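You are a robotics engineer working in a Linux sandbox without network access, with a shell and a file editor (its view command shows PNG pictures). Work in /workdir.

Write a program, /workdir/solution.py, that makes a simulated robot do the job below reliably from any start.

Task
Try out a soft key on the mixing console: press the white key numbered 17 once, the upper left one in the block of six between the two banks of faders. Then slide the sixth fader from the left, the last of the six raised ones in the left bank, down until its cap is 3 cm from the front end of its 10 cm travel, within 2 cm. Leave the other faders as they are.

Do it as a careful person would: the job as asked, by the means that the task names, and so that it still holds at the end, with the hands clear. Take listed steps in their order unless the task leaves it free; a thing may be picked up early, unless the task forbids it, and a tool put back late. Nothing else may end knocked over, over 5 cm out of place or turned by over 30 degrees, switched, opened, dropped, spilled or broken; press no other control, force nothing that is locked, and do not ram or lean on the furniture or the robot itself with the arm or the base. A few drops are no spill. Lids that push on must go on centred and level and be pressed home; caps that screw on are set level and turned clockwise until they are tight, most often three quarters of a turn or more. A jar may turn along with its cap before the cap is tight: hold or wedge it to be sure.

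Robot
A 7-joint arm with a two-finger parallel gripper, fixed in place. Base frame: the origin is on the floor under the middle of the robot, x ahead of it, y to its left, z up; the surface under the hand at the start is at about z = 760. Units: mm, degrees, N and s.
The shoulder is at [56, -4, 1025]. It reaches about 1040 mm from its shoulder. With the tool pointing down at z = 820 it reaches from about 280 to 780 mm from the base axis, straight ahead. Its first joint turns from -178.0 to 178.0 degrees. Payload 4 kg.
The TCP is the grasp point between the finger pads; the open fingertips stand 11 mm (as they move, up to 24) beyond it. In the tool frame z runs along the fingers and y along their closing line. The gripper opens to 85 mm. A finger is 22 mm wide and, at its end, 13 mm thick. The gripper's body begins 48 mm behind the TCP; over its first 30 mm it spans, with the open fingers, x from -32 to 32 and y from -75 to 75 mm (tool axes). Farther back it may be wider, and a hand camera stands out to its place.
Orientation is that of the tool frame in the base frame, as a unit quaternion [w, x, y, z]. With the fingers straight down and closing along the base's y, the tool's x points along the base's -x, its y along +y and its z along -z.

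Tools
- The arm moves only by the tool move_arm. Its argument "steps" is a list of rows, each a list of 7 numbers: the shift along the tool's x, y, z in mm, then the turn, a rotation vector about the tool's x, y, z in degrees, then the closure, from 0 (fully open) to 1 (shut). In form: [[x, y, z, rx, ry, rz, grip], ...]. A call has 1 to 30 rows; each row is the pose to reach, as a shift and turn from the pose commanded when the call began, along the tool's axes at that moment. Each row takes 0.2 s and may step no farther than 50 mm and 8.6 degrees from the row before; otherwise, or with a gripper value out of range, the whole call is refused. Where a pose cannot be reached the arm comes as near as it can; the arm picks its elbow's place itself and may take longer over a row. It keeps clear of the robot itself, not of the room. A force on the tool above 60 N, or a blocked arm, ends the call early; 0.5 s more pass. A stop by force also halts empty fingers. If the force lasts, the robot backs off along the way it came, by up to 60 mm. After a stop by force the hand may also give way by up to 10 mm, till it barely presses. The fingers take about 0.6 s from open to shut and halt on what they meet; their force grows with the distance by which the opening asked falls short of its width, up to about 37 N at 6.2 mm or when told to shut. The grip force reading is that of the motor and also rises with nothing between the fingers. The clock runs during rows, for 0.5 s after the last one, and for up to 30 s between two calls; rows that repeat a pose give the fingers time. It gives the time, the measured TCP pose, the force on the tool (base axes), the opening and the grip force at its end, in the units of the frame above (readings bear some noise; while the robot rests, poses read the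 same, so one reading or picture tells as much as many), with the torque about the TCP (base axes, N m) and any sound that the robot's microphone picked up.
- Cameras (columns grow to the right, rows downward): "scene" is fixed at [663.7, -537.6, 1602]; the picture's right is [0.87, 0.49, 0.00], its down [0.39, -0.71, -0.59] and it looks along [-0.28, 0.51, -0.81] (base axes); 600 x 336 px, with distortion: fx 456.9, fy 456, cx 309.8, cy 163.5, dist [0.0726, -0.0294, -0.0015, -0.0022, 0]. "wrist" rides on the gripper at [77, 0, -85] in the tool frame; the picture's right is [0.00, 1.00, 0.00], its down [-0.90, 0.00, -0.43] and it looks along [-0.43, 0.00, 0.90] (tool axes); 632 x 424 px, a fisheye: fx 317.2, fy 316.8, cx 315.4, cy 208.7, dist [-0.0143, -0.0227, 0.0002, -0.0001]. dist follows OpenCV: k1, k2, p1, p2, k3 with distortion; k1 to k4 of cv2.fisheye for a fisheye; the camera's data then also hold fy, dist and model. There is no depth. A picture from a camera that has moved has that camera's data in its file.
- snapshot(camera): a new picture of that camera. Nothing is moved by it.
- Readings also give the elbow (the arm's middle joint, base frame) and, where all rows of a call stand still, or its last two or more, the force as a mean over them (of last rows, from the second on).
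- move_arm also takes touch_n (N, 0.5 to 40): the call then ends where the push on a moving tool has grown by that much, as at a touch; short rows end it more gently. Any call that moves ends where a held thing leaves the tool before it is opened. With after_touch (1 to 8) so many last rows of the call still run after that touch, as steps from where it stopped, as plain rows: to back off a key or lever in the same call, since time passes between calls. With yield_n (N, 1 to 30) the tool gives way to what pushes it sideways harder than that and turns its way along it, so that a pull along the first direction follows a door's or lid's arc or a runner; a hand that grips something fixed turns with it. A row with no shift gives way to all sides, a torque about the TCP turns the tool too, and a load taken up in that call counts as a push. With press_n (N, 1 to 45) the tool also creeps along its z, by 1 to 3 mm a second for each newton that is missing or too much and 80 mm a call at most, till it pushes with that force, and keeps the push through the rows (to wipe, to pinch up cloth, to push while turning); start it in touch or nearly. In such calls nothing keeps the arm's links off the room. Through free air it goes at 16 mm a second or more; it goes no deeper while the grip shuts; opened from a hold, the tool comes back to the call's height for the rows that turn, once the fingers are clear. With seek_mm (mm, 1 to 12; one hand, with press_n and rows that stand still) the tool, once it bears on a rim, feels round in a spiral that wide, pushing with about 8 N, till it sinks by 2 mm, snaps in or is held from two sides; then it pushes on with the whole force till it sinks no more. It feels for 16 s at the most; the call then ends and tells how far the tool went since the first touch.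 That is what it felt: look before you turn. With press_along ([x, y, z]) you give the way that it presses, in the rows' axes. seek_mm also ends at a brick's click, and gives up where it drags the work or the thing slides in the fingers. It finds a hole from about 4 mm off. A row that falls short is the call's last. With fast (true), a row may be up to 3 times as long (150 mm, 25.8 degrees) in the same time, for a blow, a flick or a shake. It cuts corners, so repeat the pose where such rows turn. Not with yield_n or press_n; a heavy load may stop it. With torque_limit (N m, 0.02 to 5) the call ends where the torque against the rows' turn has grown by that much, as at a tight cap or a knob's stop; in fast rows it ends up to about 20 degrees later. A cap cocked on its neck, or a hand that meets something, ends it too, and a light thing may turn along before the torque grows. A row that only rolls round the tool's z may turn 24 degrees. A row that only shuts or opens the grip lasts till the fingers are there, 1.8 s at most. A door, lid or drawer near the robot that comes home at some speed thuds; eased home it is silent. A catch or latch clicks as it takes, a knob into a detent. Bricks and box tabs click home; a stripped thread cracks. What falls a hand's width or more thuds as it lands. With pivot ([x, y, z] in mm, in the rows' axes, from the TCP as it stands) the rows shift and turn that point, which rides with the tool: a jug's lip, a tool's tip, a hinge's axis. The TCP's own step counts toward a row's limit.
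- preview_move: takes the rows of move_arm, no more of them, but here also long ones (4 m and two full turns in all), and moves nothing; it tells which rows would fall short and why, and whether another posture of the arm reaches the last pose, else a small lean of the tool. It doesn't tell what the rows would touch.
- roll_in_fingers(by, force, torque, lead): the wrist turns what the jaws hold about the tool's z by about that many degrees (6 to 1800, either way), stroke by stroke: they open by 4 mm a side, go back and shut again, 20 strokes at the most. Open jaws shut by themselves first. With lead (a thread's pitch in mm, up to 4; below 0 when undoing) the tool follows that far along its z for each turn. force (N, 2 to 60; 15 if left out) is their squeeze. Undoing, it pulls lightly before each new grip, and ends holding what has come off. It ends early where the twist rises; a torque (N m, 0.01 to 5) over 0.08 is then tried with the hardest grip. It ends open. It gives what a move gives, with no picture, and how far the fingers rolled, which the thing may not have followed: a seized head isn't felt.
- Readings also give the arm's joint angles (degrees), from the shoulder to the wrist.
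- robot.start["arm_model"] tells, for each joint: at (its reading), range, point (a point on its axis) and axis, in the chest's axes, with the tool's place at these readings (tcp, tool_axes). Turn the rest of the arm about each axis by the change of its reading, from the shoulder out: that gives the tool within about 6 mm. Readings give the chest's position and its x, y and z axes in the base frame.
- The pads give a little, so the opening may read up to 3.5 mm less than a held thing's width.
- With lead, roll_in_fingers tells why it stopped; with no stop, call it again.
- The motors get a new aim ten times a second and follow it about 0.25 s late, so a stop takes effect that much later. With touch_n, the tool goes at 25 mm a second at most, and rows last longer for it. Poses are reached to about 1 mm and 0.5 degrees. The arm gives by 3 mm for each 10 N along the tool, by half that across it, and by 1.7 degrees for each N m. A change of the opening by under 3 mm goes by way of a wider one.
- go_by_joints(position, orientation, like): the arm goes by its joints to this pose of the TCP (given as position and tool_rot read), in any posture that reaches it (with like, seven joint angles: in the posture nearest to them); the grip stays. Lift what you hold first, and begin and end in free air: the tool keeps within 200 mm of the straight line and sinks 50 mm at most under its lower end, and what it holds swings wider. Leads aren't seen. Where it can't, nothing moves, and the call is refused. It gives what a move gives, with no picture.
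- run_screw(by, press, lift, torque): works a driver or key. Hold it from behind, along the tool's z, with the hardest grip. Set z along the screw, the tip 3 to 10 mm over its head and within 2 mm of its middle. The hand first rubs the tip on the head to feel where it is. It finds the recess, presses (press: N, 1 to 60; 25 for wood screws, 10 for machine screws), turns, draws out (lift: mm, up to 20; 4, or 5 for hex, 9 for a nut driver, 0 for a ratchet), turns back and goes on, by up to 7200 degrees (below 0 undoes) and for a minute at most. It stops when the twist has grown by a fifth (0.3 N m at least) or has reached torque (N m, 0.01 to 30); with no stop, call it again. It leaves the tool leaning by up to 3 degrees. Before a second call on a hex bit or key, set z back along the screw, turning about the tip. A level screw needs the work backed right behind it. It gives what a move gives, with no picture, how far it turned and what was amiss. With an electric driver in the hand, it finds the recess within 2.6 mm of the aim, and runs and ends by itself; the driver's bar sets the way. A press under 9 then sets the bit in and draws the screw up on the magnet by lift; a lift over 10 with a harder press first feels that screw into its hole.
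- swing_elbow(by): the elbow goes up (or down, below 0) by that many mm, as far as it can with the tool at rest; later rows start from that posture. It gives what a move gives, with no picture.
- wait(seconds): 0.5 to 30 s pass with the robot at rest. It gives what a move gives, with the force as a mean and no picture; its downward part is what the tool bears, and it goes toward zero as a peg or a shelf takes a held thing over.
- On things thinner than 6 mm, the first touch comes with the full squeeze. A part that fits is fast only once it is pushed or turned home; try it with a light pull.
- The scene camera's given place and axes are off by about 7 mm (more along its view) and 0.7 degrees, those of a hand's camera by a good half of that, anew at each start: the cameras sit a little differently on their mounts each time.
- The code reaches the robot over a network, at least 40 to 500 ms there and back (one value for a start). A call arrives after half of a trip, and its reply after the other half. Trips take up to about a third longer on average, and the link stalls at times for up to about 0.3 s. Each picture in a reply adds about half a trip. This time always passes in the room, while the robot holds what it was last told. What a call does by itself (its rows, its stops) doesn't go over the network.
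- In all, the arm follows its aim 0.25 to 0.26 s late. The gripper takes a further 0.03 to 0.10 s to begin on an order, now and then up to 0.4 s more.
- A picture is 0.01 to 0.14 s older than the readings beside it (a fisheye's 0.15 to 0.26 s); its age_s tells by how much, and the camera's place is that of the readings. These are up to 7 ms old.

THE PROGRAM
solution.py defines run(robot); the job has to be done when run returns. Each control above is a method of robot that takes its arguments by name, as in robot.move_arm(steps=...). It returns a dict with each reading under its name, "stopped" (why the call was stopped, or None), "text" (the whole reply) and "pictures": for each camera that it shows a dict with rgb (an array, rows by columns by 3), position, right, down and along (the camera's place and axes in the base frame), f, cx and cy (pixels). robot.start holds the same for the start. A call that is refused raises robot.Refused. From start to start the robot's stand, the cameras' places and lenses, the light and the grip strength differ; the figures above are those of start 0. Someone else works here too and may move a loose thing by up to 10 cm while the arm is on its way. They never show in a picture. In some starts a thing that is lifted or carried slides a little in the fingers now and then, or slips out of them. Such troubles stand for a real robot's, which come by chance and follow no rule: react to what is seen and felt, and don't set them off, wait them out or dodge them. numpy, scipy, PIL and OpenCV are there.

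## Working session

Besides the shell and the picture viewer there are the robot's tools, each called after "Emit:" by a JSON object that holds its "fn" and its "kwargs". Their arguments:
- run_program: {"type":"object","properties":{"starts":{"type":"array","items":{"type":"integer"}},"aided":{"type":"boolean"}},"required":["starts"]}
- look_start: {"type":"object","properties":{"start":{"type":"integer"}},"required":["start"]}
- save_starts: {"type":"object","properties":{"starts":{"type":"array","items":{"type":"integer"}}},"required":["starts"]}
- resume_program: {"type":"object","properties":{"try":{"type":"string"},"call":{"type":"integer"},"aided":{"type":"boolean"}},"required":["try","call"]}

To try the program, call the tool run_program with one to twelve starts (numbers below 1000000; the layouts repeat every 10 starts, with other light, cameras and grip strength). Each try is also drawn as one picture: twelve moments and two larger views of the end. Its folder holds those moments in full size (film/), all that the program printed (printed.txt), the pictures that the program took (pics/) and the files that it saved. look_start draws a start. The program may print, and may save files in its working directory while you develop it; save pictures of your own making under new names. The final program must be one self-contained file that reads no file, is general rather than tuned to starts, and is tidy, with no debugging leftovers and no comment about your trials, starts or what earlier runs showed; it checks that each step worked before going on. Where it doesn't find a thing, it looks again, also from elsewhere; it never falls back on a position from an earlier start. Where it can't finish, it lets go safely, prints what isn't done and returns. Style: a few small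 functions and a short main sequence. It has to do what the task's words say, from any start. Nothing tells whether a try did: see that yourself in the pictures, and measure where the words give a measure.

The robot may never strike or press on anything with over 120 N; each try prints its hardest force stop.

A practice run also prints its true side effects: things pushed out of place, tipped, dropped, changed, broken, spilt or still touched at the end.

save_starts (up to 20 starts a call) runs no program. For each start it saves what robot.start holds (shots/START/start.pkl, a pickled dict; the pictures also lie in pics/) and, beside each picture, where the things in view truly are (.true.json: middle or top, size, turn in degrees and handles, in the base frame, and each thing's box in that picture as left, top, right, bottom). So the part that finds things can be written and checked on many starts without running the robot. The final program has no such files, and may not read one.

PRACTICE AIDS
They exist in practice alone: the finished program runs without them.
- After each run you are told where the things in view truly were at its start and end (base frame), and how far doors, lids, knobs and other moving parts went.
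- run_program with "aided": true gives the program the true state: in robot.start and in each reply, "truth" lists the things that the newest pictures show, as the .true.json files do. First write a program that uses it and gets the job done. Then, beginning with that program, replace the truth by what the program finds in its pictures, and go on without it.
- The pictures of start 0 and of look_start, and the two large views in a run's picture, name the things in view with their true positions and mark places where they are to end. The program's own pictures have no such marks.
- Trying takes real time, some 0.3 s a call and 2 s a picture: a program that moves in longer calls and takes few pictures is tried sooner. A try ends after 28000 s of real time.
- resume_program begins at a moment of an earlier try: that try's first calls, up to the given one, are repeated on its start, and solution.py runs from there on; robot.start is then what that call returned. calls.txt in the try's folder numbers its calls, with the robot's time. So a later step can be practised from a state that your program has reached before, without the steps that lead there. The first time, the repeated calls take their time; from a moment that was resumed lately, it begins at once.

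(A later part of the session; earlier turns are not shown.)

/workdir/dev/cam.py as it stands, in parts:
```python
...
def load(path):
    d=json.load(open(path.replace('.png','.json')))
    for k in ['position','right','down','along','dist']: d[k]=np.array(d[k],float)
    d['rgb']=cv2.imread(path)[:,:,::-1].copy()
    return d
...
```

View /workdir/view/a.png

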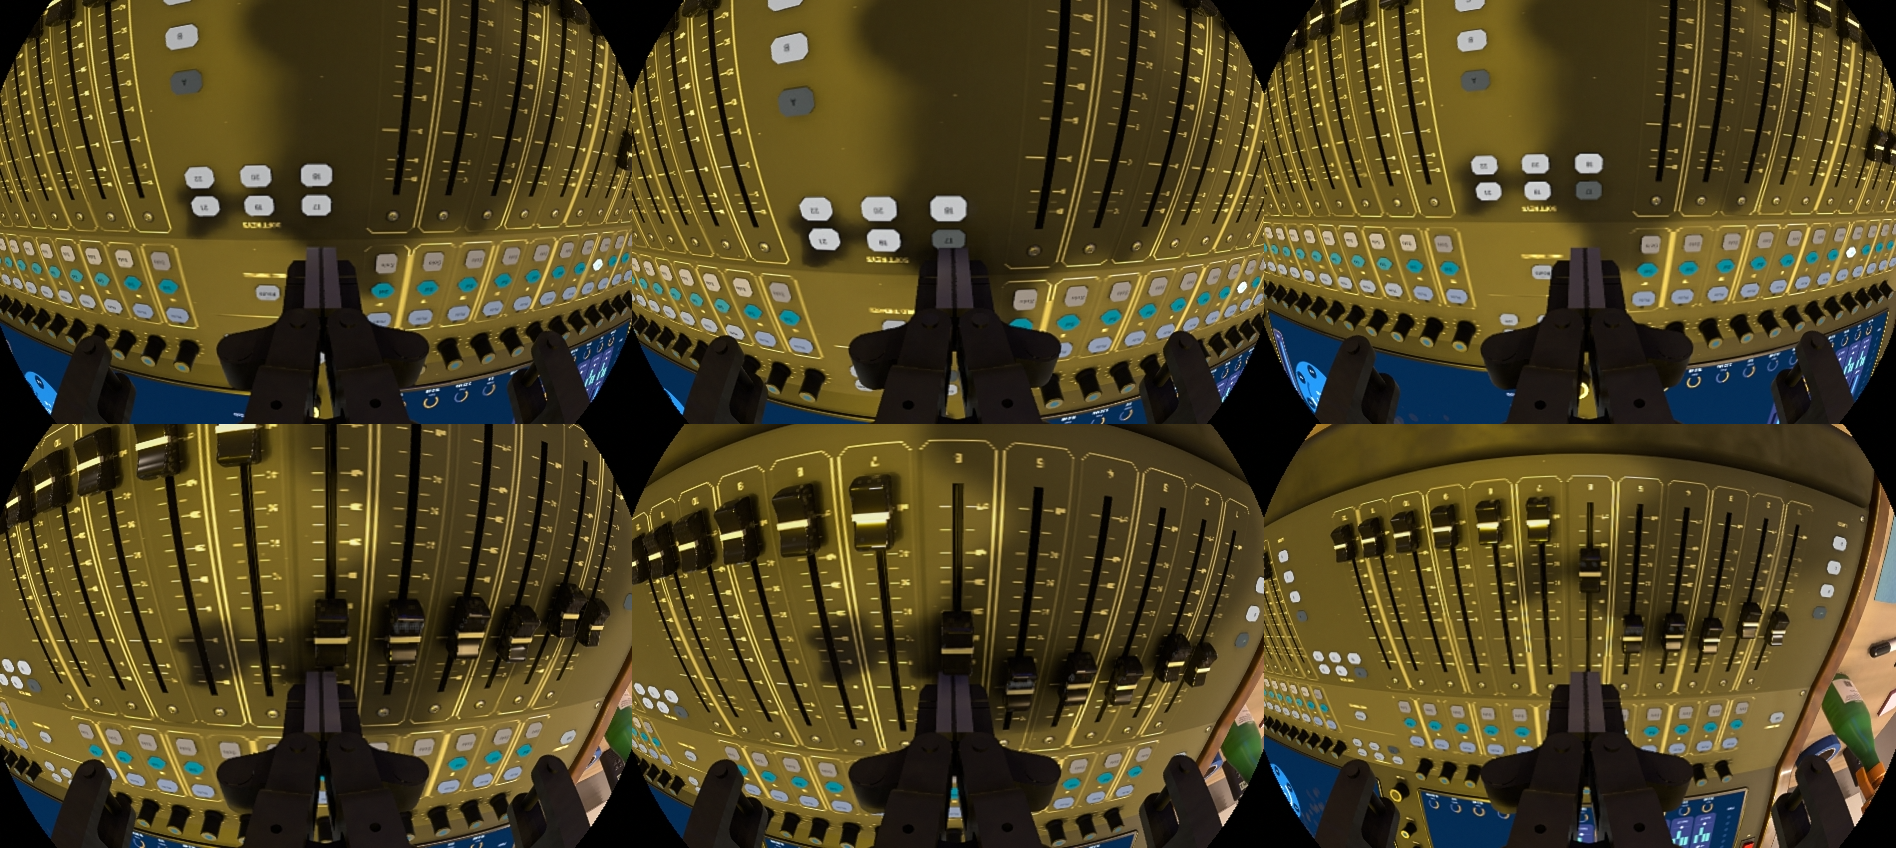

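```bash
cd /workdir; sed -n 22,34p runs/004_start1/printed.txt | cut -c1-200; python3 - <<'EOF'
import json,pickle,numpy as np,collections
acc=collections.defaultdict(list)
def add(things):
    T={t['name']:t for t in things}
    if 'soft seventeen key' not in T: return
    k=np.array(T['soft seventeen key']['centre'])
    for n,t in T.items(): acc[n].append(np.array(t['centre'])-k)
for s in range(20):
    for c in ['scene','wrist']: add(json.load(open(f'shots/{s}/pics/000_{c}.true.json'))['things'])
for o in pickle.load(open('runs/003_start0/out.pkl','rb')):
    add(o['s']['truth'])
for n in sorted(acc,key=lambda n:-np.mean(acc[n],0)[1]): print(n,np.round(np.mean(acc[n],0),2),len(acc[n]))
for s in range(20):
    d=pickle.load(open(f'shots/{s}/start.pkl','rb')); w=d['pictures']['wrist']
    print(s,d['position'],np.round(w['position']-d['position'],1),w['along'],w['f'],w['cx'],w['cy'],w['dist'],w['rgb'].mean((0,1)).round())
EOF
```

```text
elbow: [351.0, -53.0, 1322.0]
joints allow a turn about the tool's z of: [40.0, -360.0]
chest position: [-0.0, 0.1, 1024.7]
chest axes: [[1.0, 0.0, 0.0], [0.0, 1.0, 0.0], [0.0, 0.0, 1.0]]
heard: click
10 [ 680.  -109.8  845.6] [0.3, 0.23, 1.68] [0.8, 0.6, 2.0] None []
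11 [ 680.1 -109.8  844.9] [0.22, 0.09, 1.87] [0.4, 1.5, 1.0] None []
12 [ 680.2 -109.8  844.7] [0.91, 0.84, 3.35] [1.6, 1.0, 3.1] None []
13 [ 680.1 -109.8  844.7] [-1.06, 0.47, 5.11] [-0.7, 0.1, 5.6] None []
['stopped', 'text', 'time_s', 'position', 'tool_rot', 'contact_force', 'mean force', 'wrist_torque', 'width', 'finger_force', 'joint angles', 'elbow', "joints allow a turn about the tool's z of", 'che
time_s: 28.7
position: [681.4, -114.2, 912.1]
tool_rot: [0.105, -0.001, 0.994, 0.001]
left layer d key [-115.   369.5   -9. ] 8
left layer c key [-96.  369.5  -7. ] 4
left layer b key [-77.  369.5  -6. ] 4
left layer a key [-58. 369.  -5.] 2
strip one fader [-47.  324.5   2. ] 12
strip two fader [-53. 298.   2.] 12
strip three fader [-41.   271.43   2.  ] 14
strip four fader [-44.  245.5   2. ] 16
strip four solo key [ 34. 245.   4.] 2
strip five fader [-43.   219.55   2.  ] 22
strip five solo key [ 34. 219.   4.] 2
strip five select key [ 52. 219.   9.] 2
strip six fader [-43.   193.55   2.  ] 47
strip six solo key [ 34. 193.   4.] 2
strip six select key [ 52. 193.   9.] 2
strip seven fader [-113.  167.   -3.] 32
strip seven solo key [ 34. 167.   4.] 6
strip seven select key [ 52. 167.   9.] 2
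strip eight fader [-113.    140.55   -3.  ] 33
strip eight solo key [ 34. 140.   4.] 4
strip eight select key [ 52. 140.   9.] 3
strip nine fader [-113.    114.58   -3.  ] 31
strip nine solo key [ 34. 114.   4.] 2
strip nine select key [ 52. 114.   9.] 2
strip nine mute key [ 73. 114.  14.] 1
strip ten fader [-113.     88.58   -3.  ] 31
strip ten solo key [34. 88.  4.] 2
strip ten select key [52. 88.  9.] 2
strip ten mute key [73. 88. 14.] 1
strip eleven fader [-113.     62.65   -3.  ] 31
strip eleven solo key [34. 62.  4.] 5
strip eleven select key [52. 62.  9.] 5
strip eleven mute key [73. 62. 14.] 1
strip twelve fader [-113.   36.   -3.] 33
strip twelve solo key [34. 36.  4.] 5
strip twelve select key [52. 36.  9.] 4
strip twelve mute key [73. 36. 14.] 3
soft seventeen key [0. 0. 0.] 47
soft eighteen key [-15.   0.  -2.] 15
equaliser mode key [92. -1. 19.] 3
soft nineteen key [  0. -26.   0.] 3
soft twenty key [-15. -26.  -2.] 3
route key [ 52. -27.   9.] 3
compressor mode key [ 92. -27.  19.] 3
right layer d key [-115.  -51.   -9.] 26
right layer c key [-96. -51.  -7.] 20
right layer b key [-77. -51.  -6.] 18
right layer a key [-58. -51.  -5.] 19
soft twenty-one key [  0. -52.   0.] 3
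soft twenty-two key [-15. -52.  -2.] 3
strip thirteen fader [-113.    -86.33   -3.  ] 24
strip fourteen fader [-113.   -112.36   -3.  ] 22
strip fifteen fader [-113. -139.   -3.] 18
strip sixteen fader [-113.  -165.4   -3. ] 10
strip seventeen fader [-113. -191.   -3.] 6
strip eighteen fader [-113. -217.   -3.] 6
strip nineteen fader [-113. -243.   -3.] 4
strip twenty fader [-113. -270.   -3.] 4
strip twenty-one fader [-113. -296.   -3.] 4
strip twenty-two fader [-113. -322.   -3.] 4
strip twenty-three fader [-113. -348.   -3.] 2
0 [269.3, -262.5, 1169.2] [-75.5   0.2  85. ] [ 4.299e-01 -4.000e-04 -9.029e-01] 317.2 315.4 208.7 [-0.0143 -0.0227  0.0002 -0.0001] [147. 120.  72.]
1 [357.7, -289.0, 1099.8] [-76.5  -1.1  84.8] [ 4.293e-01 -6.000e-04 -9.032e-01] 317.2 315.4 208.7 [-0.0143 -0.0227  0.0002 -0.0001] [135. 105.  51.]
2 [364.1, -94.9, 1161.0] [-75.8   0.2  85. ] [ 0.4287 -0.0011 -0.9034] 317.2 315.4 208.7 [-0.0143 -0.0227  0.0002 -0.0001] [136. 107.  61.]
3 [426.4, -172.5, 1138.3] [-77.8   0.6  84.9] [ 4.306e-01 -6.000e-04 -9.026e-01] 317.2 315.4 208.7 [-0.0143 -0.0227  0.0002 -0.0001] [129. 104.  56.]
4 [318.4, -200.4, 1194.6] [-74.   -0.1  82.3] [ 4.291e-01 -2.000e-04 -9.032e-01] 317.2 315.4 208.7 [-0.0143 -0.0227  0.0002 -0.0001] [125. 101.  57.]
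5 [456.3, -106.6, 1096.8] [-75.7   0.1  85. ] [ 4.309e-01  8.000e-04 -9.023e-01] 317.2 315.4 208.7 [-0.0143 -0.0227  0.0002 -0.0001] [110.  87.  44.]
6 [434.5, 29.3, 1116.7] [-77.1   1.2  84.8] [ 0.4309  0.0011 -0.9024] 317.2 315.4 208.7 [-0.0143 -0.0227  0.0002 -0.0001] [137. 112.  61.]
7 [378.5, -252.2, 1190.0] [-77.8   1.1  85.2] [ 4.299e-01 -9.000e-04 -9.028e-01] 317.2 315.4 208.7 [-0.0143 -0.0227  0.0002 -0.0001] [118.  93.  52.]
8 [372.4, -52.8, 1191.2] [-77.    1.3  85.2] [ 4.305e-01  8.000e-04 -9.025e-01] 317.2 315.4 208.7 [-0.0143 -0.0227  0.0002 -0.0001] [133. 112.  64.]
9 [458.6, -34.1, 1115.8] [-76.3  -0.6  85.2] [ 4.297e-01 -4.000e-04 -9.030e-01] 317.2 315.4 208.7 [-0.0143 -0.0227  0.0002 -0.0001] [118.  99.  55.]
10 [456.8, -50.7, 1126.5] [-77.5  -0.3  85.1] [ 0.4302 -0.0015 -0.9027] 317.2 315.4 208.7 [-0.0143 -0.0227  0.0002 -0.0001] [113.  96.  55.]
11 [339.6, 162.1, 1176.7] [-78.2   0.1  84.8] [ 0.4303  0.0013 -0.9027] 317.2 315.4 208.7 [-0.0143 -0.0227  0.0002 -0.0001] [137. 109.  68.]
12 [326.6, 187.0, 1188.0] [-75.7   0.2  84.9] [ 4.296e-01  4.000e-04 -9.030e-01] 317.2 315.4 208.7 [-0.0143 -0.0227  0.0002 -0.0001] [131. 107.  68.]
13 [438.1, -139.7, 1129.6] [-77.6   0.6  84.7] [ 0.4313 -0.0012 -0.9022] 317.2 315.4 208.7 [-0.0143 -0.0227  0.0002 -0.0001] [103.  86.  47.]
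14 [369.9, -69.7, 1177.8] [-77.6   1.   84.7] [ 4.310e-01 -1.000e-04 -9.023e-01] 317.2 315.4 208.7 [-0.0143 -0.0227  0.0002 -0.0001] [136. 110.  62.]
15 [345.1, -149.7, 1171.3] [-78.1  -0.3  84.9] [ 4.309e-01  6.000e-04 -9.024e-01] 317.2 315.4 208.7 [-0.0143 -0.0227  0.0002 -0.0001] [111.  88.  51.]
16 [375.7, 23.1, 1176.9] [-76.2   0.3  84.6] [ 0.4299 -0.0015 -0.903 ] 317.2 315.4 208.7 [-0.0143 -0.0227  0.0002 -0.0001] [117.  96.  57.]
17 [373.4, 49.8, 1197.5] [-77.   -0.9  85. ] [ 0.43    0.     -0.9029] 317.2 315.4 208.7 [-0.0143 -0.0227  0.0002 -0.0001] [130. 103.  64.]
18 [472.8, -74.7, 1098.9] [-77.8  -0.8  84.5] [ 4.321e-01 -2.000e-04 -9.018e-01] 317.2 315.4 208.7 [-0.0143 -0.0227  0.0002 -0.0001] [97. 80. 42.]
19 [456.7, -52.7, 1114.7] [-78.   -0.4  84.8] [ 4.294e-01 -7.000e-04 -9.031e-01] 317.2 315.4 208.7 [-0.0143 -0.0227  0.0002 -0.0001] [137. 112.  64.]
```

```bash
cd /workdir; python3 - <<'EOF'
import pickle,numpy as np
from scipy.spatial.transform import Rotation as Rot
for o in pickle.load(open('runs/003_start0/out.pkl','rb')):
    r=o['r'];w=o['s']['pictures']['wrist']
    q=r['tool_rot'];R=Rot.from_quat([*q[1:],q[0]]).as_matrix()
    C=np.array([w['right'],w['down'],w['along']]).T
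    print(np.round(R.T@(w['position']-r['position']),2),np.round(Rot.from_matrix(R.T@C).as_rotvec(degrees=True),2),w['age_s'],list(o['s'].keys()))
EOF
```

```text
[ 75.5   0.4 -84.7] [-19.95 -19.99  88.4 ] 0.196 ['stopped', 'text', 'taken', 'truth', 'pictures']
[ 75.5   0.4 -85. ] [-19.94 -19.98  88.41] 0.195 ['stopped', 'text', 'taken', 'truth', 'pictures']
[ 75.5  -0.1 -85.1] [-19.95 -19.96  88.39] 0.221 ['stopped', 'text', 'taken', 'truth', 'pictures']
[ 75.2   0.3 -84.8] [-19.92 -19.98  88.39] 0.201 ['stopped', 'text', 'taken', 'truth', 'pictures']
[ 75.63   0.3  -84.85] [-19.91 -20.    88.37] 0.214 ['stopped', 'text', 'taken', 'truth', 'pictures']
[ 75.6  -0.3 -85.1] [-20.03 -19.96  88.32] 0.206 ['stopped', 'text', 'taken', 'truth', 'pictures']
[ 75.2  -0.1 -85.2] [-19.98 -19.96  88.42] 0.212 ['stopped', 'text', 'taken', 'truth', 'pictures']
```

```bash
cd /workdir; cat > solution.py <<'EOF'
"""Press soft key 17 of the mixing console once, then slide fader 6 down to 3 cm."""
import cv2
import numpy as np
from scipy.optimize import least_squares
from scipy.spatial import cKDTree
from scipy.spatial.transform import Rotation

# The console's panel frame, in mm: the origin is in the middle of key 17, u runs up the
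# panel, v to the operator's left and n out of the panel.
SLOPE = 4.0
SOFT_KEYS = [(u, v, 0.0) for v in (0.0, -26.0, -52.0) for u in (0.0, -15.0)]
LAYER_KEYS = [(u, -51.0, 0.0) for u in (-58.2, -77.2, -96.3, -115.3)]
KEYS = np.array(SOFT_KEYS + LAYER_KEYS)
KEYS_MIDDLE = (-57.0, -30.0, 0.0)
KEY_TOP = 1.5
PANEL_N = -1.5
STRIP_PITCH = 26.2
LEFT_SLOTS = 36.0 + STRIP_PITCH * np.arange(11, -1, -1)
RIGHT_SLOTS = -86.2 - STRIP_PITCH * np.arange(12)
TRAVEL_START, TRAVEL = -113.3, 100.0
CAP_HALF, CAP_N = 10.3, 7.0
FADER, GOAL = 6, 30.0

# The tool frame, in mm.
TOOL_DOWN = np.diag([-1.0, 1.0, -1.0])
CAMERA = np.array([77.0, 0.0, -85.0])
CLEAR_SIGHT = np.array([-0.17, 0.0, 0.985])
TIP = np.array([0.0, 0.0, 24.0])
TIP_EDGE = np.array([11.0, 0.0, 24.0])


class Unfinished(Exception):
    """A step could not be done or confirmed."""


def turn(axis, degrees):
    return Rotation.from_euler(axis, degrees, degrees=True).as_matrix()


class Console:
    """The panel's pose in the base frame, and the hand camera's error on its mount."""

    def __init__(self, origin, yaw, mount=np.zeros(6)):
        self.origin, self.yaw, self.mount = np.array(origin), yaw, mount
        self.axes = turn("z", yaw) @ turn("y", -SLOPE)

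    def point(self, uvn):
        return self.origin + np.asarray(uvn, float) @ self.axes.T

    def tool(self, lean, yaw=0.0):
        """Tool axes with the fingers down, leaning forward by lean degrees."""
        return turn("z", self.yaw + yaw) @ turn("y", -lean) @ TOOL_DOWN

    def pixels(self, picture, uvn):
        axes = camera_axes(picture)
        place = picture["position"] + axes @ self.mount[:3]
        axes = axes @ Rotation.from_rotvec(self.mount[3:], degrees=True).as_matrix()
        rays = (self.point(uvn) - place) @ axes
        side = np.maximum(np.linalg.norm(rays[..., :2], axis=-1, keepdims=True), 1e-9)
        radius = fisheye_radius(picture, np.arctan2(side, rays[..., 2:]))
        focal, centre = (picture["f"], picture["fy"]), (picture["cx"], picture["cy"])
        return rays[..., :2] / side * radius * focal + centre

    def colours(self, picture, us, vs, n):
        """The picture's colours on the grid us by vs, at height n."""
        u, v = np.meshgrid(us, vs, indexing="ij")
        where = self.pixels(picture, np.dstack([u, v, np.full(u.shape, n)])).astype(np.float32)
        return cv2.remap(picture["rgb"], where, None, cv2.INTER_LINEAR).astype(float)


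class Hand:
    """Straight moves of the shut gripper, given in the base frame."""

    def __init__(self, robot):
        self.robot, self.reading = robot, robot.start

    def pose(self):
        w, x, y, z = self.reading["tool_rot"]
        return np.array(self.reading["position"]), Rotation.from_quat([x, y, z, w]).as_matrix()

    def place_of(self, part):
        position, axes = self.pose()
        return position + axes @ part

    def send(self, shifts, turns=None, **options):
        """Run rows given as shifts and rotation vectors along the base axes."""
        axes = self.pose()[1]
        turns = np.zeros_like(shifts) if turns is None else turns
        rows = np.column_stack([shifts @ axes, turns @ axes, np.ones(len(shifts))])
        self.reading = self.robot.move_arm(steps=rows.tolist(), **options)
        return self.reading

    def go(self, target, axes, part=np.zeros(3), step=35.0, within=6.0, **options):
        """Bring a part of the tool to the target, and check that it got there unhindered."""
        for _ in range(4):
            position, axes_now = self.pose()
            shift = target - axes @ part - position
            twist = Rotation.from_matrix(axes @ axes_now.T).as_rotvec(degrees=True)
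            count = int(max(np.linalg.norm(shift) / step, np.linalg.norm(twist) / 7.0)) + 1
            shares = np.minimum(np.arange(1, count + 3) / count, 1.0)[:30, None]
            stopped = self.send(shares * shift, shares * twist, **options)["stopped"]
            if stopped:
                raise Unfinished(f"the hand was stopped: {stopped}")
            if np.linalg.norm(self.place_of(part) - target) <= within:
                return
        raise Unfinished("the hand does not reach its target")

    def picture(self):
        return self.robot.snapshot(camera="wrist")["pictures"]["wrist"]

    def look_at(self, target, axes, distance):
        """Take a picture with the target in the part of the view that the fingers leave free."""
        self.go(target, axes, CAMERA + distance * CLEAR_SIGHT, within=12.0)
        return self.picture()


def camera_axes(picture):
    return np.column_stack([picture["right"], picture["down"], picture["along"]])


def fisheye_radius(picture, angle):
    return angle * np.polyval([*picture["dist"][3::-1], 1.0], angle ** 2)


def sight_lines(picture, pixels):
    """Unit rays through the pixels, in the base frame."""
    flat = (pixels - (picture["cx"], picture["cy"])) / (picture["f"], picture["fy"])
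    radius = np.maximum(np.linalg.norm(flat, axis=1, keepdims=True), 1e-9)
    angles = np.linspace(0.0, 1.4, 300)
    angle = np.interp(radius, fisheye_radius(picture, angles), angles)
    return np.hstack([flat / radius * np.sin(angle), np.cos(angle)]) @ camera_axes(picture).T


def white_spots(picture):
    """Pixel centres of compact blobs that are bright in all three colours."""
    white = cv2.GaussianBlur(picture["rgb"].min(axis=2), (0, 0), 0.6)
    spots = np.empty((0, 2))
    for share in (0.6, 0.72, 0.48, 0.84, 0.38):
        mask = (white > share * np.percentile(white, 99.9)).astype(np.uint8)
        _, _, stats, centres = cv2.connectedComponentsWithStats(mask, connectivity=4)
        width, height, area = stats[:, 2:].T
        centres = centres[(area >= 12) & (area <= 1500) & (area > 0.5 * width * height)
                          & (width < 2.5 * height) & (height < 2.0 * width)]
        if len(spots) and len(centres):
            centres = centres[cKDTree(spots).query(centres)[0] > 3.0]
        spots = np.vstack([spots, centres])
    return spots


def slot_contrast(console, picture, vs):
    """How much darker than their surroundings the lines along the travel at vs are (0 to 1)."""
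    us = TRAVEL_START + np.arange(0.0, TRAVEL, 2.0)
    line, left, right = (console.colours(picture, us, np.asarray(vs) + side, PANEL_N)[..., :2].sum(2)
                         for side in (0.0, 3.5, -3.5))
    return np.median(1.0 - (line + 1.0) / (np.minimum(left, right) + 1.0), axis=0)


def between_banks(console, picture):
    """Whether fader slots lie where they should, next to the keys."""
    slots = [*LEFT_SLOTS[-3:], *RIGHT_SLOTS[:3]]
    contrast = [slot_contrast(console, picture, v + np.arange(-4.0, 4.1, 0.5)).max() for v in slots]
    return sum(c > 0.2 for c in contrast) >= 4


def find_keys(picture):
    """Match the keys between the banks. Gives the console and (picture, keys, pixels), or None."""
    spots = white_spots(picture)
    rays = sight_lines(picture, spots)
    spots, rays = spots[rays[:, 2] < -0.3], rays[rays[:, 2] < -0.3]
    if len(spots) < 8:
        return None
    # Two spots taken for the ends of the block's upper row fix the depth and the yaw.
    level = rays[:, :2] / -rays[:, 2:]
    first, last = np.nonzero(~np.eye(len(spots), dtype=bool))
    row = level[first] - level[last]
    depth = -KEYS[4, 1] / np.linalg.norm(row, axis=1)
    yaw = np.arctan2(-row[:, 0], row[:, 1])
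    likely = (depth > 100.0) & (depth < 600.0) & (np.abs(yaw) < 1.0)
    first, depth, yaw = first[likely], depth[likely], yaw[likely]
    if not len(first):
        return None
    origins = np.column_stack([level[first], -np.ones(len(first))]) * depth[:, None]
    axes = Rotation.from_rotvec(np.outer(yaw, (0, 0, 1))).as_matrix() @ turn("y", -SLOPE)
    keys = origins[:, None] + KEYS @ axes.transpose(0, 2, 1)
    miss, nearest = cKDTree(level).query(keys[..., :2] / -keys[..., 2:])
    miss = miss * depth[:, None] / (2.5 + 0.04 * np.abs(KEYS[:, 0]))
    found = miss < 1.0
    whole = np.flatnonzero(found[:, :6].all(axis=1) & (found[:, 6:].sum(axis=1) >= 2))
    for i in sorted(whole, key=lambda i: np.minimum(miss[i], 1.0).sum()):
        view = (picture, KEYS[found[i]], spots[nearest[i][found[i]]])
        guess = Console(picture["position"] + origins[i], np.degrees(yaw[i]))
        console, error = fit_console(guess, [view])
        if error < 1.5 and between_banks(console, picture):
            return console, view
    return None


def fit_console(guess, views):
    """Fit the console's pose and the camera's mount to the views. Also gives the rms error in px."""
    mount_spread = np.array([4.0, 4.0, 4.0, 0.5, 0.5, 0.5])

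    def errors(x):
        console = Console(x[:3], x[3], x[4:])
        return np.concatenate([(console.pixels(picture, keys) - pixels).ravel()
                               for picture, keys, pixels in views])

    x = least_squares(lambda x: np.concatenate([errors(x) / 0.4, x[4:] / mount_spread]),
                      [*guess.origin, guess.yaw, *guess.mount], loss="soft_l1", f_scale=2.0).x
    return Console(x[:3], x[3], x[4:]), np.sqrt(np.mean(errors(x) ** 2))


def search_console(hand):
    """Find the console roughly, from the start or else from places over the desk at that height."""
    match = find_keys(hand.robot.start["pictures"]["wrist"])
    height = hand.pose()[0][2]
    lookouts = [(x, y, height) for x in (520.0, 420.0, 600.0) for y in (0.0, -220.0, 220.0)]
    while not match and lookouts:
        hand.go(np.array(lookouts.pop(0)), turn("y", -15.0) @ TOOL_DOWN, within=40.0)
        match = find_keys(hand.picture())
    if not match:
        raise Unfinished("the block of soft keys was not found")
    return match[0]


def survey_console(hand, console):
    """Measure the console closely. Turning the hand between views reveals the mount's error."""
    views = []
    for lean, yaw, distance in ((28, 0, 230), (0, 80, 190), (0, 0, 220),
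                                (15, 50, 200), (25, 70, 230), (10, 15, 260)):
        match = find_keys(hand.look_at(console.point(KEYS_MIDDLE), console.tool(lean, yaw), distance))
        if match:
            views.append(match[1])
            console, error = fit_console(match[0], views)
            if len(views) >= 3 and error < 1.0:
                print("DEV", np.round(console.origin, 2), round(console.yaw, 2), np.round(console.mount, 2), error)
                return console
    raise Unfinished("the console could not be measured well enough")


def soft_keys_lit(hand, console):
    """For each soft key, whether it shines white; one that has been pressed turns grey."""
    picture = hand.look_at(console.point((-8.0, -10.0, 0.0)), console.tool(12.0), 180.0)
    us, vs = np.arange(-3.0, 3.1), np.arange(-4.0, 4.1)
    shine = np.array([np.median(console.colours(picture, u + us, v + vs, KEY_TOP).min(axis=2))
                      for u, v, _ in SOFT_KEYS])
    print("DEV shine", shine)
    return shine > 0.75 * np.median(shine)


def press_key(hand, console):
    """Press key 17 with the near edge of the fingertips, which keeps them off its neighbours."""
    axes, up = console.tool(12.0), console.axes[:, 2]
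    spot = console.point((-1.0, 2.0, KEY_TOP))
    for force in (4.0, 7.0):
        hand.go(spot + 25.0 * up, axes, TIP_EDGE)
        hand.go(spot + 7.0 * up, axes, TIP_EDGE, step=6.0, within=1.5, touch_n=4.0)
        heights = [*np.arange(-1.0, -17.0, -1.0), -4.0, 10.0]
        reading = hand.send(np.outer(heights, up), touch_n=force, after_touch=2)
        print("DEV", reading["text"])
        clicked = "click" in str(reading.get("heard"))
        lit = soft_keys_lit(hand, console)
        if not lit[0] and lit[1:].all():
            return
        if clicked or not lit.all():
            raise Unfinished("a key was pressed, but the lights do not confirm key 17")
    raise Unfinished("key 17 did not respond")


def read_fader(hand, console):
    """The fader's slot (v) and its cap's place along the travel."""
    v = LEFT_SLOTS[FADER - 1]
    for lean, distance in ((SLOPE, 190.0), (12.0, 210.0), (0.0, 230.0)):
        middle = console.point((TRAVEL_START + TRAVEL / 2, v, 0.0))
        picture = hand.look_at(middle, console.tool(lean), distance)
        reading = measure_fader(console, picture, v)
        if reading:
            print("DEV fader", reading)
            return reading
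    raise Unfinished("the fader's cap was not found")


def measure_fader(console, picture, v):
    """Find the slot near v, then the stretch of it where a cap hides the panel on both sides."""
    vs = v + np.arange(-6.0, 6.1, 0.25)
    contrast = slot_contrast(console, picture, vs)
    if contrast.max() < 0.25:
        return None
    v = np.average(vs, weights=np.maximum(contrast - contrast.max() / 2, 0.0))
    along = np.arange(-15.0, TRAVEL + 15.0, 0.5)

    def brightness(offsets):
        colours = console.colours(picture, TRAVEL_START + along, v + np.array(offsets), CAP_N)
        return np.median(colours[..., :2].sum(axis=2), axis=1) + 1.0

    inner = np.maximum(brightness([2.8, 3.5, 4.2]), brightness([-2.8, -3.5, -4.2]))
    outer = np.minimum(brightness([8.0, 9.0, 10.0]), brightness([-8.0, -9.0, -10.0]))
    covered = inner < 0.65 * outer
    window = np.ones(int(4 * CAP_HALF) | 1)
    score = np.convolve(covered, window / len(window), "same")
    if score.max() < 0.3:
        return None
    return v, along[score >= score.max() - 0.03].mean()


def slide_fader(hand, console):
    """Push the cap along its slot with the flat of the shut fingers until it stands at the goal."""
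    axes = console.tool(SLOPE)
    v, cap = read_fader(hand, console)
    for _ in range(3):
        if abs(cap - GOAL) <= 7.0:
            break
        side = np.sign(cap - GOAL)

        def spot(cap_at, gap, n):
            u = TRAVEL_START + cap_at + side * (CAP_HALF + TIP_EDGE[0] + gap)
            return console.point((u, v - 2.0, n))

        low, high = PANEL_N + 5.5, PANEL_N + 28.0
        hand.go(spot(cap, 10.0, high), axes, TIP, within=2.0)
        hand.go(spot(cap, 10.0, low), axes, TIP, step=4.0, within=2.5, touch_n=5.0)
        hand.go(spot(GOAL, 0.0, low), axes, TIP, step=4.0, within=3.0, touch_n=8.0)
        hand.go(spot(GOAL, 5.0, low + 1.0), axes, TIP)
        hand.go(spot(GOAL, 6.0, high), axes, TIP)
        v, cap = read_fader(hand, console)
    if abs(cap - GOAL) > 15.0:
        raise Unfinished(f"the cap stands at {cap:.0f} mm")
    return cap


def lift_clear(hand):
    hand.send(np.outer(np.arange(1, 5), (-5.0, 0.0, 20.0)))


def run(robot):
    hand = Hand(robot)
    to_do = ["press key 17", "slide fader 6"]
    try:
        console = survey_console(hand, search_console(hand))
        press_key(hand, console)
        to_do.pop(0)
        cap = slide_fader(hand, console)
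        print(f"Done: key 17 pressed once, fader 6 at {cap:.0f} mm.")
    except (Unfinished, robot.Refused) as reason:
        print(f"Not done: {', '.join(to_do)} ({reason}).")
    lift_clear(hand)
EOF
cat > dev/t_start.py <<'EOF'
import sys,pickle,json,time,numpy as np
sys.path.insert(0,'.')
import solution as S
for s in range(20):
    d=pickle.load(open(f'shots/{s}/start.pkl','rb'))
    k=[t for t in json.load(open(f'shots/{s}/pics/000_wrist.true.json'))['things'] if t['name'].startswith('soft seventeen')][0]['centre']
    t=time.time(); p=d['pictures']['wrist']; m=S.find_keys(p)
    print(s,len(S.white_spots(p)),None if m is None else (np.round(m[0].origin-k,1),round(m[0].yaw,1),len(m[1][1]),round(S.fit_console(m[0],[m[1]])[1],2)),round(time.time()-t,2))
EOF
python3 dev/t_start.py
```

```text
0 84 None 0.12
1 89 None 0.16
2 81 (array([-2.9,  3.6, -8.3]), np.float64(-0.2), 9, np.float64(0.14)) 0.14
3 78 (array([-0. , -0.6,  0.1]), np.float64(-0.2), 9, np.float64(0.09)) 0.12
4 68 (array([ 5.7,  0.6, -9.2]), np.float64(0.0), 9, np.float64(0.12)) 0.14
5 79 (array([-1.9, -1.4,  3.1]), np.float64(0.3), 9, np.float64(0.12)) 0.12
6 79 None 0.13
7 85 (array([-2.9, -2.7, -4.2]), np.float64(0.1), 9, np.float64(0.14)) 0.14
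8 99 (array([ 3.6,  4.9, -1.8]), np.float64(0.8), 9, np.float64(0.06)) 0.13
9 96 None 0.1
10 97 None 0.17
11 77 None 0.08
12 68 None 0.08
13 87 (array([-2.8, -3.9,  1.1]), np.float64(0.0), 9, np.float64(0.15)) 0.11
14 89 (array([-0.8, -2.5,  1. ]), np.float64(-0.3), 9, np.float64(0.13)) 0.12
15 71 (array([ 3.3, -6.1, -0.8]), np.float64(-0.1), 9, np.float64(0.14)) 0.13
16 81 None 0.08
17 93 None 0.08
18 93 (array([-3.5,  1.6,  2. ]), np.float64(0.1), 9, np.float64(0.1)) 0.13
19 108 None 0.16
```

Emit:
{"fn": "run_program", "kwargs": {"starts": [0,1,2]}}

```text
start 0: the program ran to its end; ended at 42 s after 23 calls; force stops 0; side effects: none; picture: runs/005_start0/film.png
truly, at the start (base frame, mm): soft seventeen key middle [679.0, -211.0, 845.0], slid to -0.0 (shut 0.0, open 2.0); strip six fader middle [636.0, -18.0, 847.0], slid to 70.5 (shut 0.0, open 100.0); strip thirteen fader middle [566.0, -298.0, 842.0], slid to -0.0 (shut 0.0, open 100.0); right layer d key middle [564.0, -262.0, 836.0], slid to -0.0 (shut 0.0, open 2.0); strip fourteen fader middle [566.0, -324.0, 842.0], slid to -0.0 (shut 0.0, open 100.0); strip twelve fader middle [566.0, -175.0, 842.0], slid to -0.0 (shut 0.0, open 100.0); strip fifteen fader middle [566.0, -350.0, 842.0], slid to -0.0 (shut 0.0, open 100.0)
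truly, at the end (base frame, mm): soft seventeen key middle [679.0, -211.0, 845.0], slid to -0.0 (shut 0.0, open 2.0); strip six fader middle [594.0, -18.0, 844.0], slid to 27.8 (shut 0.0, open 100.0); strip five fader middle [636.0, 8.0, 847.0], slid to 70.5 (shut 0.0, open 100.0); strip four fader middle [635.0, 34.0, 847.0], slid to 69.0 (shut 0.0, open 100.0); strip six solo key middle [713.0, -18.0, 849.0], slid to -0.0 (shut 0.0, open 2.0); strip three fader middle [638.0, 60.0, 847.0], slid to 72.0 (shut 0.0, open 100.0); strip seven solo key middle [713.0, -44.0, 849.0], slid to -0.0 (shut 0.0, open 2.0); strip five solo key middle [713.0, 8.0, 849.0], slid to -0.0 (shut 0.0, open 2.0); strip seven fader middle [566.0, -44.0, 842.0], slid to -0.0 (shut 0.0, open 100.0); strip six select key middle [731.0, -18.0, 854.0], slid to -0.0 (shut 0.0, open 2.0); strip seven select key middle [731.0, -44.0, 854.0], slid to -0.0 (shut 0.0, open 2.0); strip five select key middle [731.0, 8.0, 854.0], slid to -0.0 (shut 0.0, open 2.0); strip eight solo key middle [713.0, -71.0, 849.0], slid to -0.0 (shut 0.0, open 2.0); strip four solo key middle [713.0, 34.0, 849.0], slid to -0.0 (shut 0.0, open 2.0); strip eight fader middle [566.0, -71.0, 842.0], slid to -0.0 (shut 0.0, open 100.0); strip eight select key middle [731.0, -71.0, 854.0], slid to -0.0 (shut 0.0, open 2.0)
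truly, parts that move: soft seventeen key slides from 0 (shut) to 2 (open) mm: -0 at the start, -0 to -0 on the way, -0 at the end; strip six fader slides from 0 (shut) to 100 (open) mm: 70.5 at the start, 27.8 to 70.5 on the way, 27.8 at the end; strip thirteen fader slides from 0 (shut) to 100 (open) mm: -0 at the start, -0 to -0 on the way, -0 at the end; right layer d key slides from 0 (shut) to 2 (open) mm: -0 at the start, -0 to -0 on the way, -0 at the end; strip fourteen fader slides from 0 (shut) to 100 (open) mm: -0 at the start, -0 to -0 on the way, -0 at the end; strip twelve fader slides from 0 (shut) to 100 (open) mm: -0 at the start, -0 to -0 on the way, -0 at the end; strip fifteen fader slides from 0 (shut) to 100 (open) mm: -0 at the start, -0 to -0 on the way, -0 at the end; strip seven fader slides from 0 (shut) to 100 (open) mm: -0 at the start, -0 to -0 on the way, -0 at the end
DEV [ 680.14 -211.32  844.98] 0.16 [ 0.05  4.25 -5.88 -0.1   0.27 -0.1 ] 0.1331834394871625
DEV time_s: 23.8
position: [682.1, -209.6, 896.7]
tool_rot: [0.104, -0.003, 0.995, -0.001]
contact_force: [-0.4, -0.2, 0.0]
wrist_torque: [-0.02, 0.04, -0.01]
width: 0.3
finger_force: 29.0
joint angles: [-8.1, 47.7, 26.7, 66.1, -28.2, 60.9, -142.7]
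elbow: [367.1, -48.7, 1305.7]
joints allow a turn about the tool's z of: [40.0, -360.0]
a touch in row 12; it went on from row 17
chest position: [-0.0, 0.1, 1024.6]
chest axes: [[1.0, 0.0, 0.0], [0.0, 1.0, 0.0], [0.0, 0.0, 1.0]]
heard: click
DEV shine [ 95. 213. 214. 213. 215. 214.]
DEV fader (np.float64(193.08551346022554), np.float64(69.5))
DEV fader (np.float64(193.3151104572891), np.float64(29.0))
Done: key 17 pressed once, fader 6 at 29 mm.

start 1: the program ran to its end; ended at 27 s after 15 calls; force stops 0; side effects: none; picture: runs/005_start1/film.png
truly, at the start (base frame, mm): soft seventeen key middle [679.0, -112.0, 845.0], slid to -0.0 (shut 0.0, open 2.0); strip six fader middle [636.0, 82.0, 847.0], slid to 70.5 (shut 0.0, open 100.0); strip sixteen fader middle [566.0, -277.0, 842.0], slid to -0.0 (shut 0.0, open 100.0); strip seventeen fader middle [566.0, -303.0, 842.0], slid to -0.0 (shut 0.0, open 100.0); strip fifteen fader middle [566.0, -251.0, 842.0], slid to -0.0 (shut 0.0, open 100.0); strip eighteen fader middle [566.0, -329.0, 842.0], slid to -0.0 (shut 0.0, open 100.0); strip fourteen fader middle [566.0, -224.0, 842.0], slid to -0.0 (shut 0.0, open 100.0); strip nineteen fader middle [566.0, -355.0, 842.0], slid to -0.0 (shut 0.0, open 100.0); strip thirteen fader middle [566.0, -198.0, 842.0], slid to -0.0 (shut 0.0, open 100.0); strip twenty fader middle [566.0, -382.0, 842.0], slid to -0.0 (shut 0.0, open 100.0); strip twenty-one fader middle [566.0, -408.0, 842.0], slid to -0.0 (shut 0.0, open 100.0); right layer d key middle [564.0, -163.0, 836.0], slid to -0.0 (shut 0.0, open 2.0); strip twenty-two fader middle [566.0, -434.0, 842.0], slid to -0.0 (shut 0.0, open 100.0); right layer c key middle [583.0,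 -163.0, 838.0], slid to -0.0 (shut 0.0, open 2.0); right layer b key middle [602.0, -163.0, 839.0], slid to -0.0 (shut 0.0, open 2.0); right layer a key middle [621.0, -163.0, 840.0], slid to -0.0 (shut 0.0, open 2.0)
truly, at the end (base frame, mm): soft seventeen key middle [679.0, -112.0, 845.0], slid to -0.0 (shut 0.0, open 2.0); strip six fader middle [636.0, 82.0, 847.0], slid to 70.5 (shut 0.0, open 100.0); route key middle [731.0, -138.0, 854.0], slid to -0.0 (shut 0.0, open 2.0); soft nineteen key middle [679.0, -138.0, 845.0], slid to -0.0 (shut 0.0, open 2.0); soft eighteen key middle [664.0, -112.0, 843.0], slid to -0.0 (shut 0.0, open 2.0); soft twenty key middle [664.0, -138.0, 843.0], slid to -0.0 (shut 0.0, open 2.0); soft twenty-one key middle [679.0, -164.0, 845.0], slid to -0.0 (shut 0.0, open 2.0); strip twelve solo key middle [713.0, -76.0, 849.0], slid to -0.0 (shut 0.0, open 2.0); strip twelve select key middle [731.0, -76.0, 854.0], slid to -0.0 (shut 0.0, open 2.0); soft twenty-two key middle [664.0, -164.0, 843.0], slid to -0.0 (shut 0.0, open 2.0); equaliser mode key middle [771.0, -113.0, 864.0], slid to -0.0 (shut 0.0, open 2.0); compressor mode key middle [771.0, -138.0, 864.0], slid to -0.0 (shut 0.0, open 2.0); strip twelve knob middle [780.0, -76.0, 875.0], turned to 0.0 degrees (shut 0.0, open 360.0); strip twelve mute key middle [752.0, -76.0, 859.0], slid to -0.0 (shut 0.0, open 2.0); filter mode key middle [771.0, -164.0, 864.0], slid to -0.0 (shut 0.0, open 2.0); gain mode key middle [785.0, -113.0, 867.0], slid to -0.0 (shut 0.0, open 2.0)
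truly, parts that move: soft seventeen key slides from 0 (shut) to 2 (open) mm: -0 at the start, -0 to -0 on the way, -0 at the end; strip six fader slides from 0 (shut) to 100 (open) mm: 70.5 at the start, 70.5 to 70.5 on the way, 70.5 at the end; strip sixteen fader slides from 0 (shut) to 100 (open) mm: -0 at the start, -0 to -0 on the way, -0 at the end; strip seventeen fader slides from 0 (shut) to 100 (open) mm: -0 at the start, -0 to -0 on the way, -0 at the end; strip fifteen fader slides from 0 (shut) to 100 (open) mm: -0 at the start, -0 to -0 on the way, -0 at the end; strip eighteen fader slides from 0 (shut) to 100 (open) mm: -0 at the start, -0 to -0 on the way, -0 at the end; strip fourteen fader slides from 0 (shut) to 100 (open) mm: -0 at the start, -0 to -0 on the way, -0 at the end; strip nineteen fader slides from 0 (shut) to 100 (open) mm: -0 at the start, -0 to -0 on the way, -0 at the end
DEV [ 678.96 -112.85  844.43] 0.27 [-2.03 -1.48  1.29 -0.25  0.    0.15] 0.12055796099826593
DEV time_s: 23.3
position: [682.0, -111.5, 896.6]
tool_rot: [0.108, -0.003, 0.994, -0.002]
contact_force: [0.4, 0.1, -1.0]
wrist_torque: [-0.04, 0.03, -0.02]
width: 0.0
finger_force: 35.1
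joint angles: [0.7, 43.4, 22.9, 74.1, -22.9, 54.6, -153.2]
elbow: [351.9, 1.8, 1328.8]
joints allow a turn about the tool's z of: [40.0, -360.0]
a touch in row 13; it went on from row 17
chest position: [-0.0, 0.1, 1024.7]
chest axes: [[1.0, 0.0, 0.0], [0.0, 1.0, 0.0], [0.0, 0.0, 1.0]]
heard: click, click
DEV shine [176. 174. 176. 174. 176. 175.]
Not done: press key 17, slide fader 6 (a key was pressed, but the lights do not confirm key 17).

start 2: the program ran to its end; ended at 37 s after 21 calls; force stops 0; side effects: none; picture: runs/005_start2/film.png
truly, at the start (base frame, mm): soft seventeen key middle [679.0, -162.0, 845.0], slid to -0.0 (shut 0.0, open 2.0); strip six fader middle [636.0, 32.0, 847.0], slid to 70.5 (shut 0.0, open 100.0); strip eleven fader middle [566.0, -99.0, 842.0], slid to -0.0 (shut 0.0, open 100.0); strip ten fader middle [566.0, -73.0, 842.0], slid to -0.0 (shut 0.0, open 100.0); strip twelve fader middle [566.0, -126.0, 842.0], slid to -0.0 (shut 0.0, open 100.0); strip nine fader middle [566.0, -47.0, 842.0], slid to -0.0 (shut 0.0, open 100.0); strip eight fader middle [566.0, -21.0, 842.0], slid to -0.0 (shut 0.0, open 100.0); strip seven fader middle [566.0, 5.0, 842.0], slid to -0.0 (shut 0.0, open 100.0); right layer d key middle [564.0, -213.0, 836.0], slid to -0.0 (shut 0.0, open 2.0); strip thirteen fader middle [566.0, -248.0, 842.0], slid to -0.0 (shut 0.0, open 100.0); right layer c key middle [583.0, -213.0, 838.0], slid to -0.0 (shut 0.0, open 2.0); right layer b key middle [602.0, -213.0, 839.0], slid to -0.0 (shut 0.0, open 2.0); strip fourteen fader middle [566.0, -274.0, 842.0], slid to -0.0 (shut 0.0, open 100.0); right layer a key middle [621.0, -213.0, 840.0], slid to -0.0 (shut 0.0, open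 2.0); strip fifteen fader middle [566.0, -301.0, 842.0], slid to -0.0 (shut 0.0, open 100.0); soft eighteen key middle [664.0, -162.0, 843.0], slid to -0.0 (shut 0.0, open 2.0)
truly, at the end (base frame, mm): soft seventeen key middle [679.0, -162.0, 845.0], slid to -0.0 (shut 0.0, open 2.0); strip six fader middle [595.0, 32.0, 844.0], slid to 29.1 (shut 0.0, open 100.0); strip five fader middle [636.0, 58.0, 847.0], slid to 70.5 (shut 0.0, open 100.0); strip four fader middle [635.0, 84.0, 847.0], slid to 69.0 (shut 0.0, open 100.0); strip six solo key middle [713.0, 32.0, 849.0], slid to -0.0 (shut 0.0, open 2.0); strip three fader middle [638.0, 110.0, 847.0], slid to 72.0 (shut 0.0, open 100.0); strip five solo key middle [713.0, 58.0, 849.0], slid to -0.0 (shut 0.0, open 2.0); strip seven solo key middle [713.0, 5.0, 849.0], slid to -0.0 (shut 0.0, open 2.0); strip six select key middle [731.0, 32.0, 854.0], slid to -0.0 (shut 0.0, open 2.0); strip seven fader middle [566.0, 5.0, 842.0], slid to -0.0 (shut 0.0, open 100.0); strip five select key middle [731.0, 58.0, 854.0], slid to -0.0 (shut 0.0, open 2.0); strip seven select key middle [731.0, 5.0, 854.0], slid to -0.0 (shut 0.0, open 2.0); strip four solo key middle [713.0, 84.0, 849.0], slid to -0.0 (shut 0.0, open 2.0); strip eight solo key middle [713.0, -21.0, 849.0], slid to -0.0 (shut 0.0, open 2.0); strip eight fader middle [566.0, -21.0, 842.0], slid to -0.0 (shut 0.0, open 100.0); strip four select key middle [731.0, 84.0, 854.0], slid to -0.0 (shut 0.0, open 2.0)
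truly, parts that move: soft seventeen key slides from 0 (shut) to 2 (open) mm: -0 at the start, -0 to -0 on the way, -0 at the end; strip six fader slides from 0 (shut) to 100 (open) mm: 70.5 at the start, 29.1 to 70.5 on the way, 29.1 at the end; strip eleven fader slides from 0 (shut) to 100 (open) mm: -0 at the start, -0 to -0 on the way, -0 at the end; strip ten fader slides from 0 (shut) to 100 (open) mm: -0 at the start, -0 to -0 on the way, -0 at the end; strip twelve fader slides from 0 (shut) to 100 (open) mm: -0 at the start, -0 to -0 on the way, -0 at the end; strip nine fader slides from 0 (shut) to 100 (open) mm: -0 at the start, -0 to -0 on the way, -0 at the end; strip eight fader slides from 0 (shut) to 100 (open) mm: -0 at the start, -0 to -0 on the way, -0 at the end; strip seven fader slides from 0 (shut) to 100 (open) mm: -0 at the start, -0 to -0 on the way, -0 at the end
DEV [ 680.14 -161.85  845.32] -0.23 [-5.54  3.2  -2.52 -0.43 -0.16 -0.26] 0.14226439730505258
DEV time_s: 19.4
position: [684.0, -160.5, 896.4]
tool_rot: [0.106, 0.004, 0.994, -0.001]
contact_force: [-0.5, 0.6, -1.7]
wrist_torque: [-0.01, 0.01, 0.02]
width: 0.0
finger_force: 26.5
joint angles: [-10.9, 44.3, 10.2, 69.9, -12.9, 55.2, -156.6]
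elbow: [347.0, -61.6, 1325.6]
joints allow a turn about the tool's z of: [40.0, -360.0]
a touch in row 14; it went on from row 17
chest position: [0.0, 0.1, 1024.7]
chest axes: [[1.0, 0.0, 0.0], [0.0, 1.0, 0.0], [0.0, 0.0, 1.0]]
heard: click
DEV shine [ 75. 175. 176. 175. 176. 174.]
DEV fader (np.float64(193.554941740471), np.float64(67.75))
DEV fader (np.float64(193.2871737252248), np.float64(28.25))
Done: key 17 pressed once, fader 6 at 28 mm.
```

```bash
cd /workdir; cp solution.py dev/v1.py; cat dev/v1.py > solution.py; cat >> solution.py <<'EOF'

def run(robot):
    import re
    hand = Hand(robot)
    console = survey_console(hand, search_console(hand))
    axes, up = console.tool(12.0), console.axes[:, 2]
    spot = console.point((-1.0, 2.0, KEY_TOP))
    hand.go(spot + 25.0 * up, axes, TIP_EDGE)
    rng=np.random.default_rng(1)
    def trial(name, heights, n=20, back=False, **kw):
        out=[]
        for i in range(n):
            hand.go(spot + (7.0+rng.uniform(-.5,.5)) * up, axes, TIP_EDGE, within=2.5)
            r=hand.send(np.outer(heights, up), **kw)
            c=str(r.get("heard")).count("click")
            s=str(c)
            if back:
                s+=f"({(hand.place_of(TIP_EDGE)-spot)@up:.1f},{r['contact_force'][2]:.0f}N)"
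                r=hand.send(np.outer([6,12], up)); s+="+"+str(str(r.get("heard")).count("click"))
            out.append(s)
        print(name," ".join(out))
    trial("A",[*np.arange(-1.0, -17.0, -1.0), -4.0, 10.0],touch_n=4.0,after_touch=2)
    trial("B",[*np.arange(-3.0, -22.0, -3.0), -9.0, 0.0],touch_n=8.0,after_touch=2)
    trial("C",[-4,-8,-12,-12,-6,0,3])
    trial("C2",[-4,-8,-12,-12],n=6,back=True)
    trial("D",[*np.arange(-1.0, -17.0, -1.0)],n=10,back=True,touch_n=4.0)
EOF
```

```text
(no output)
```

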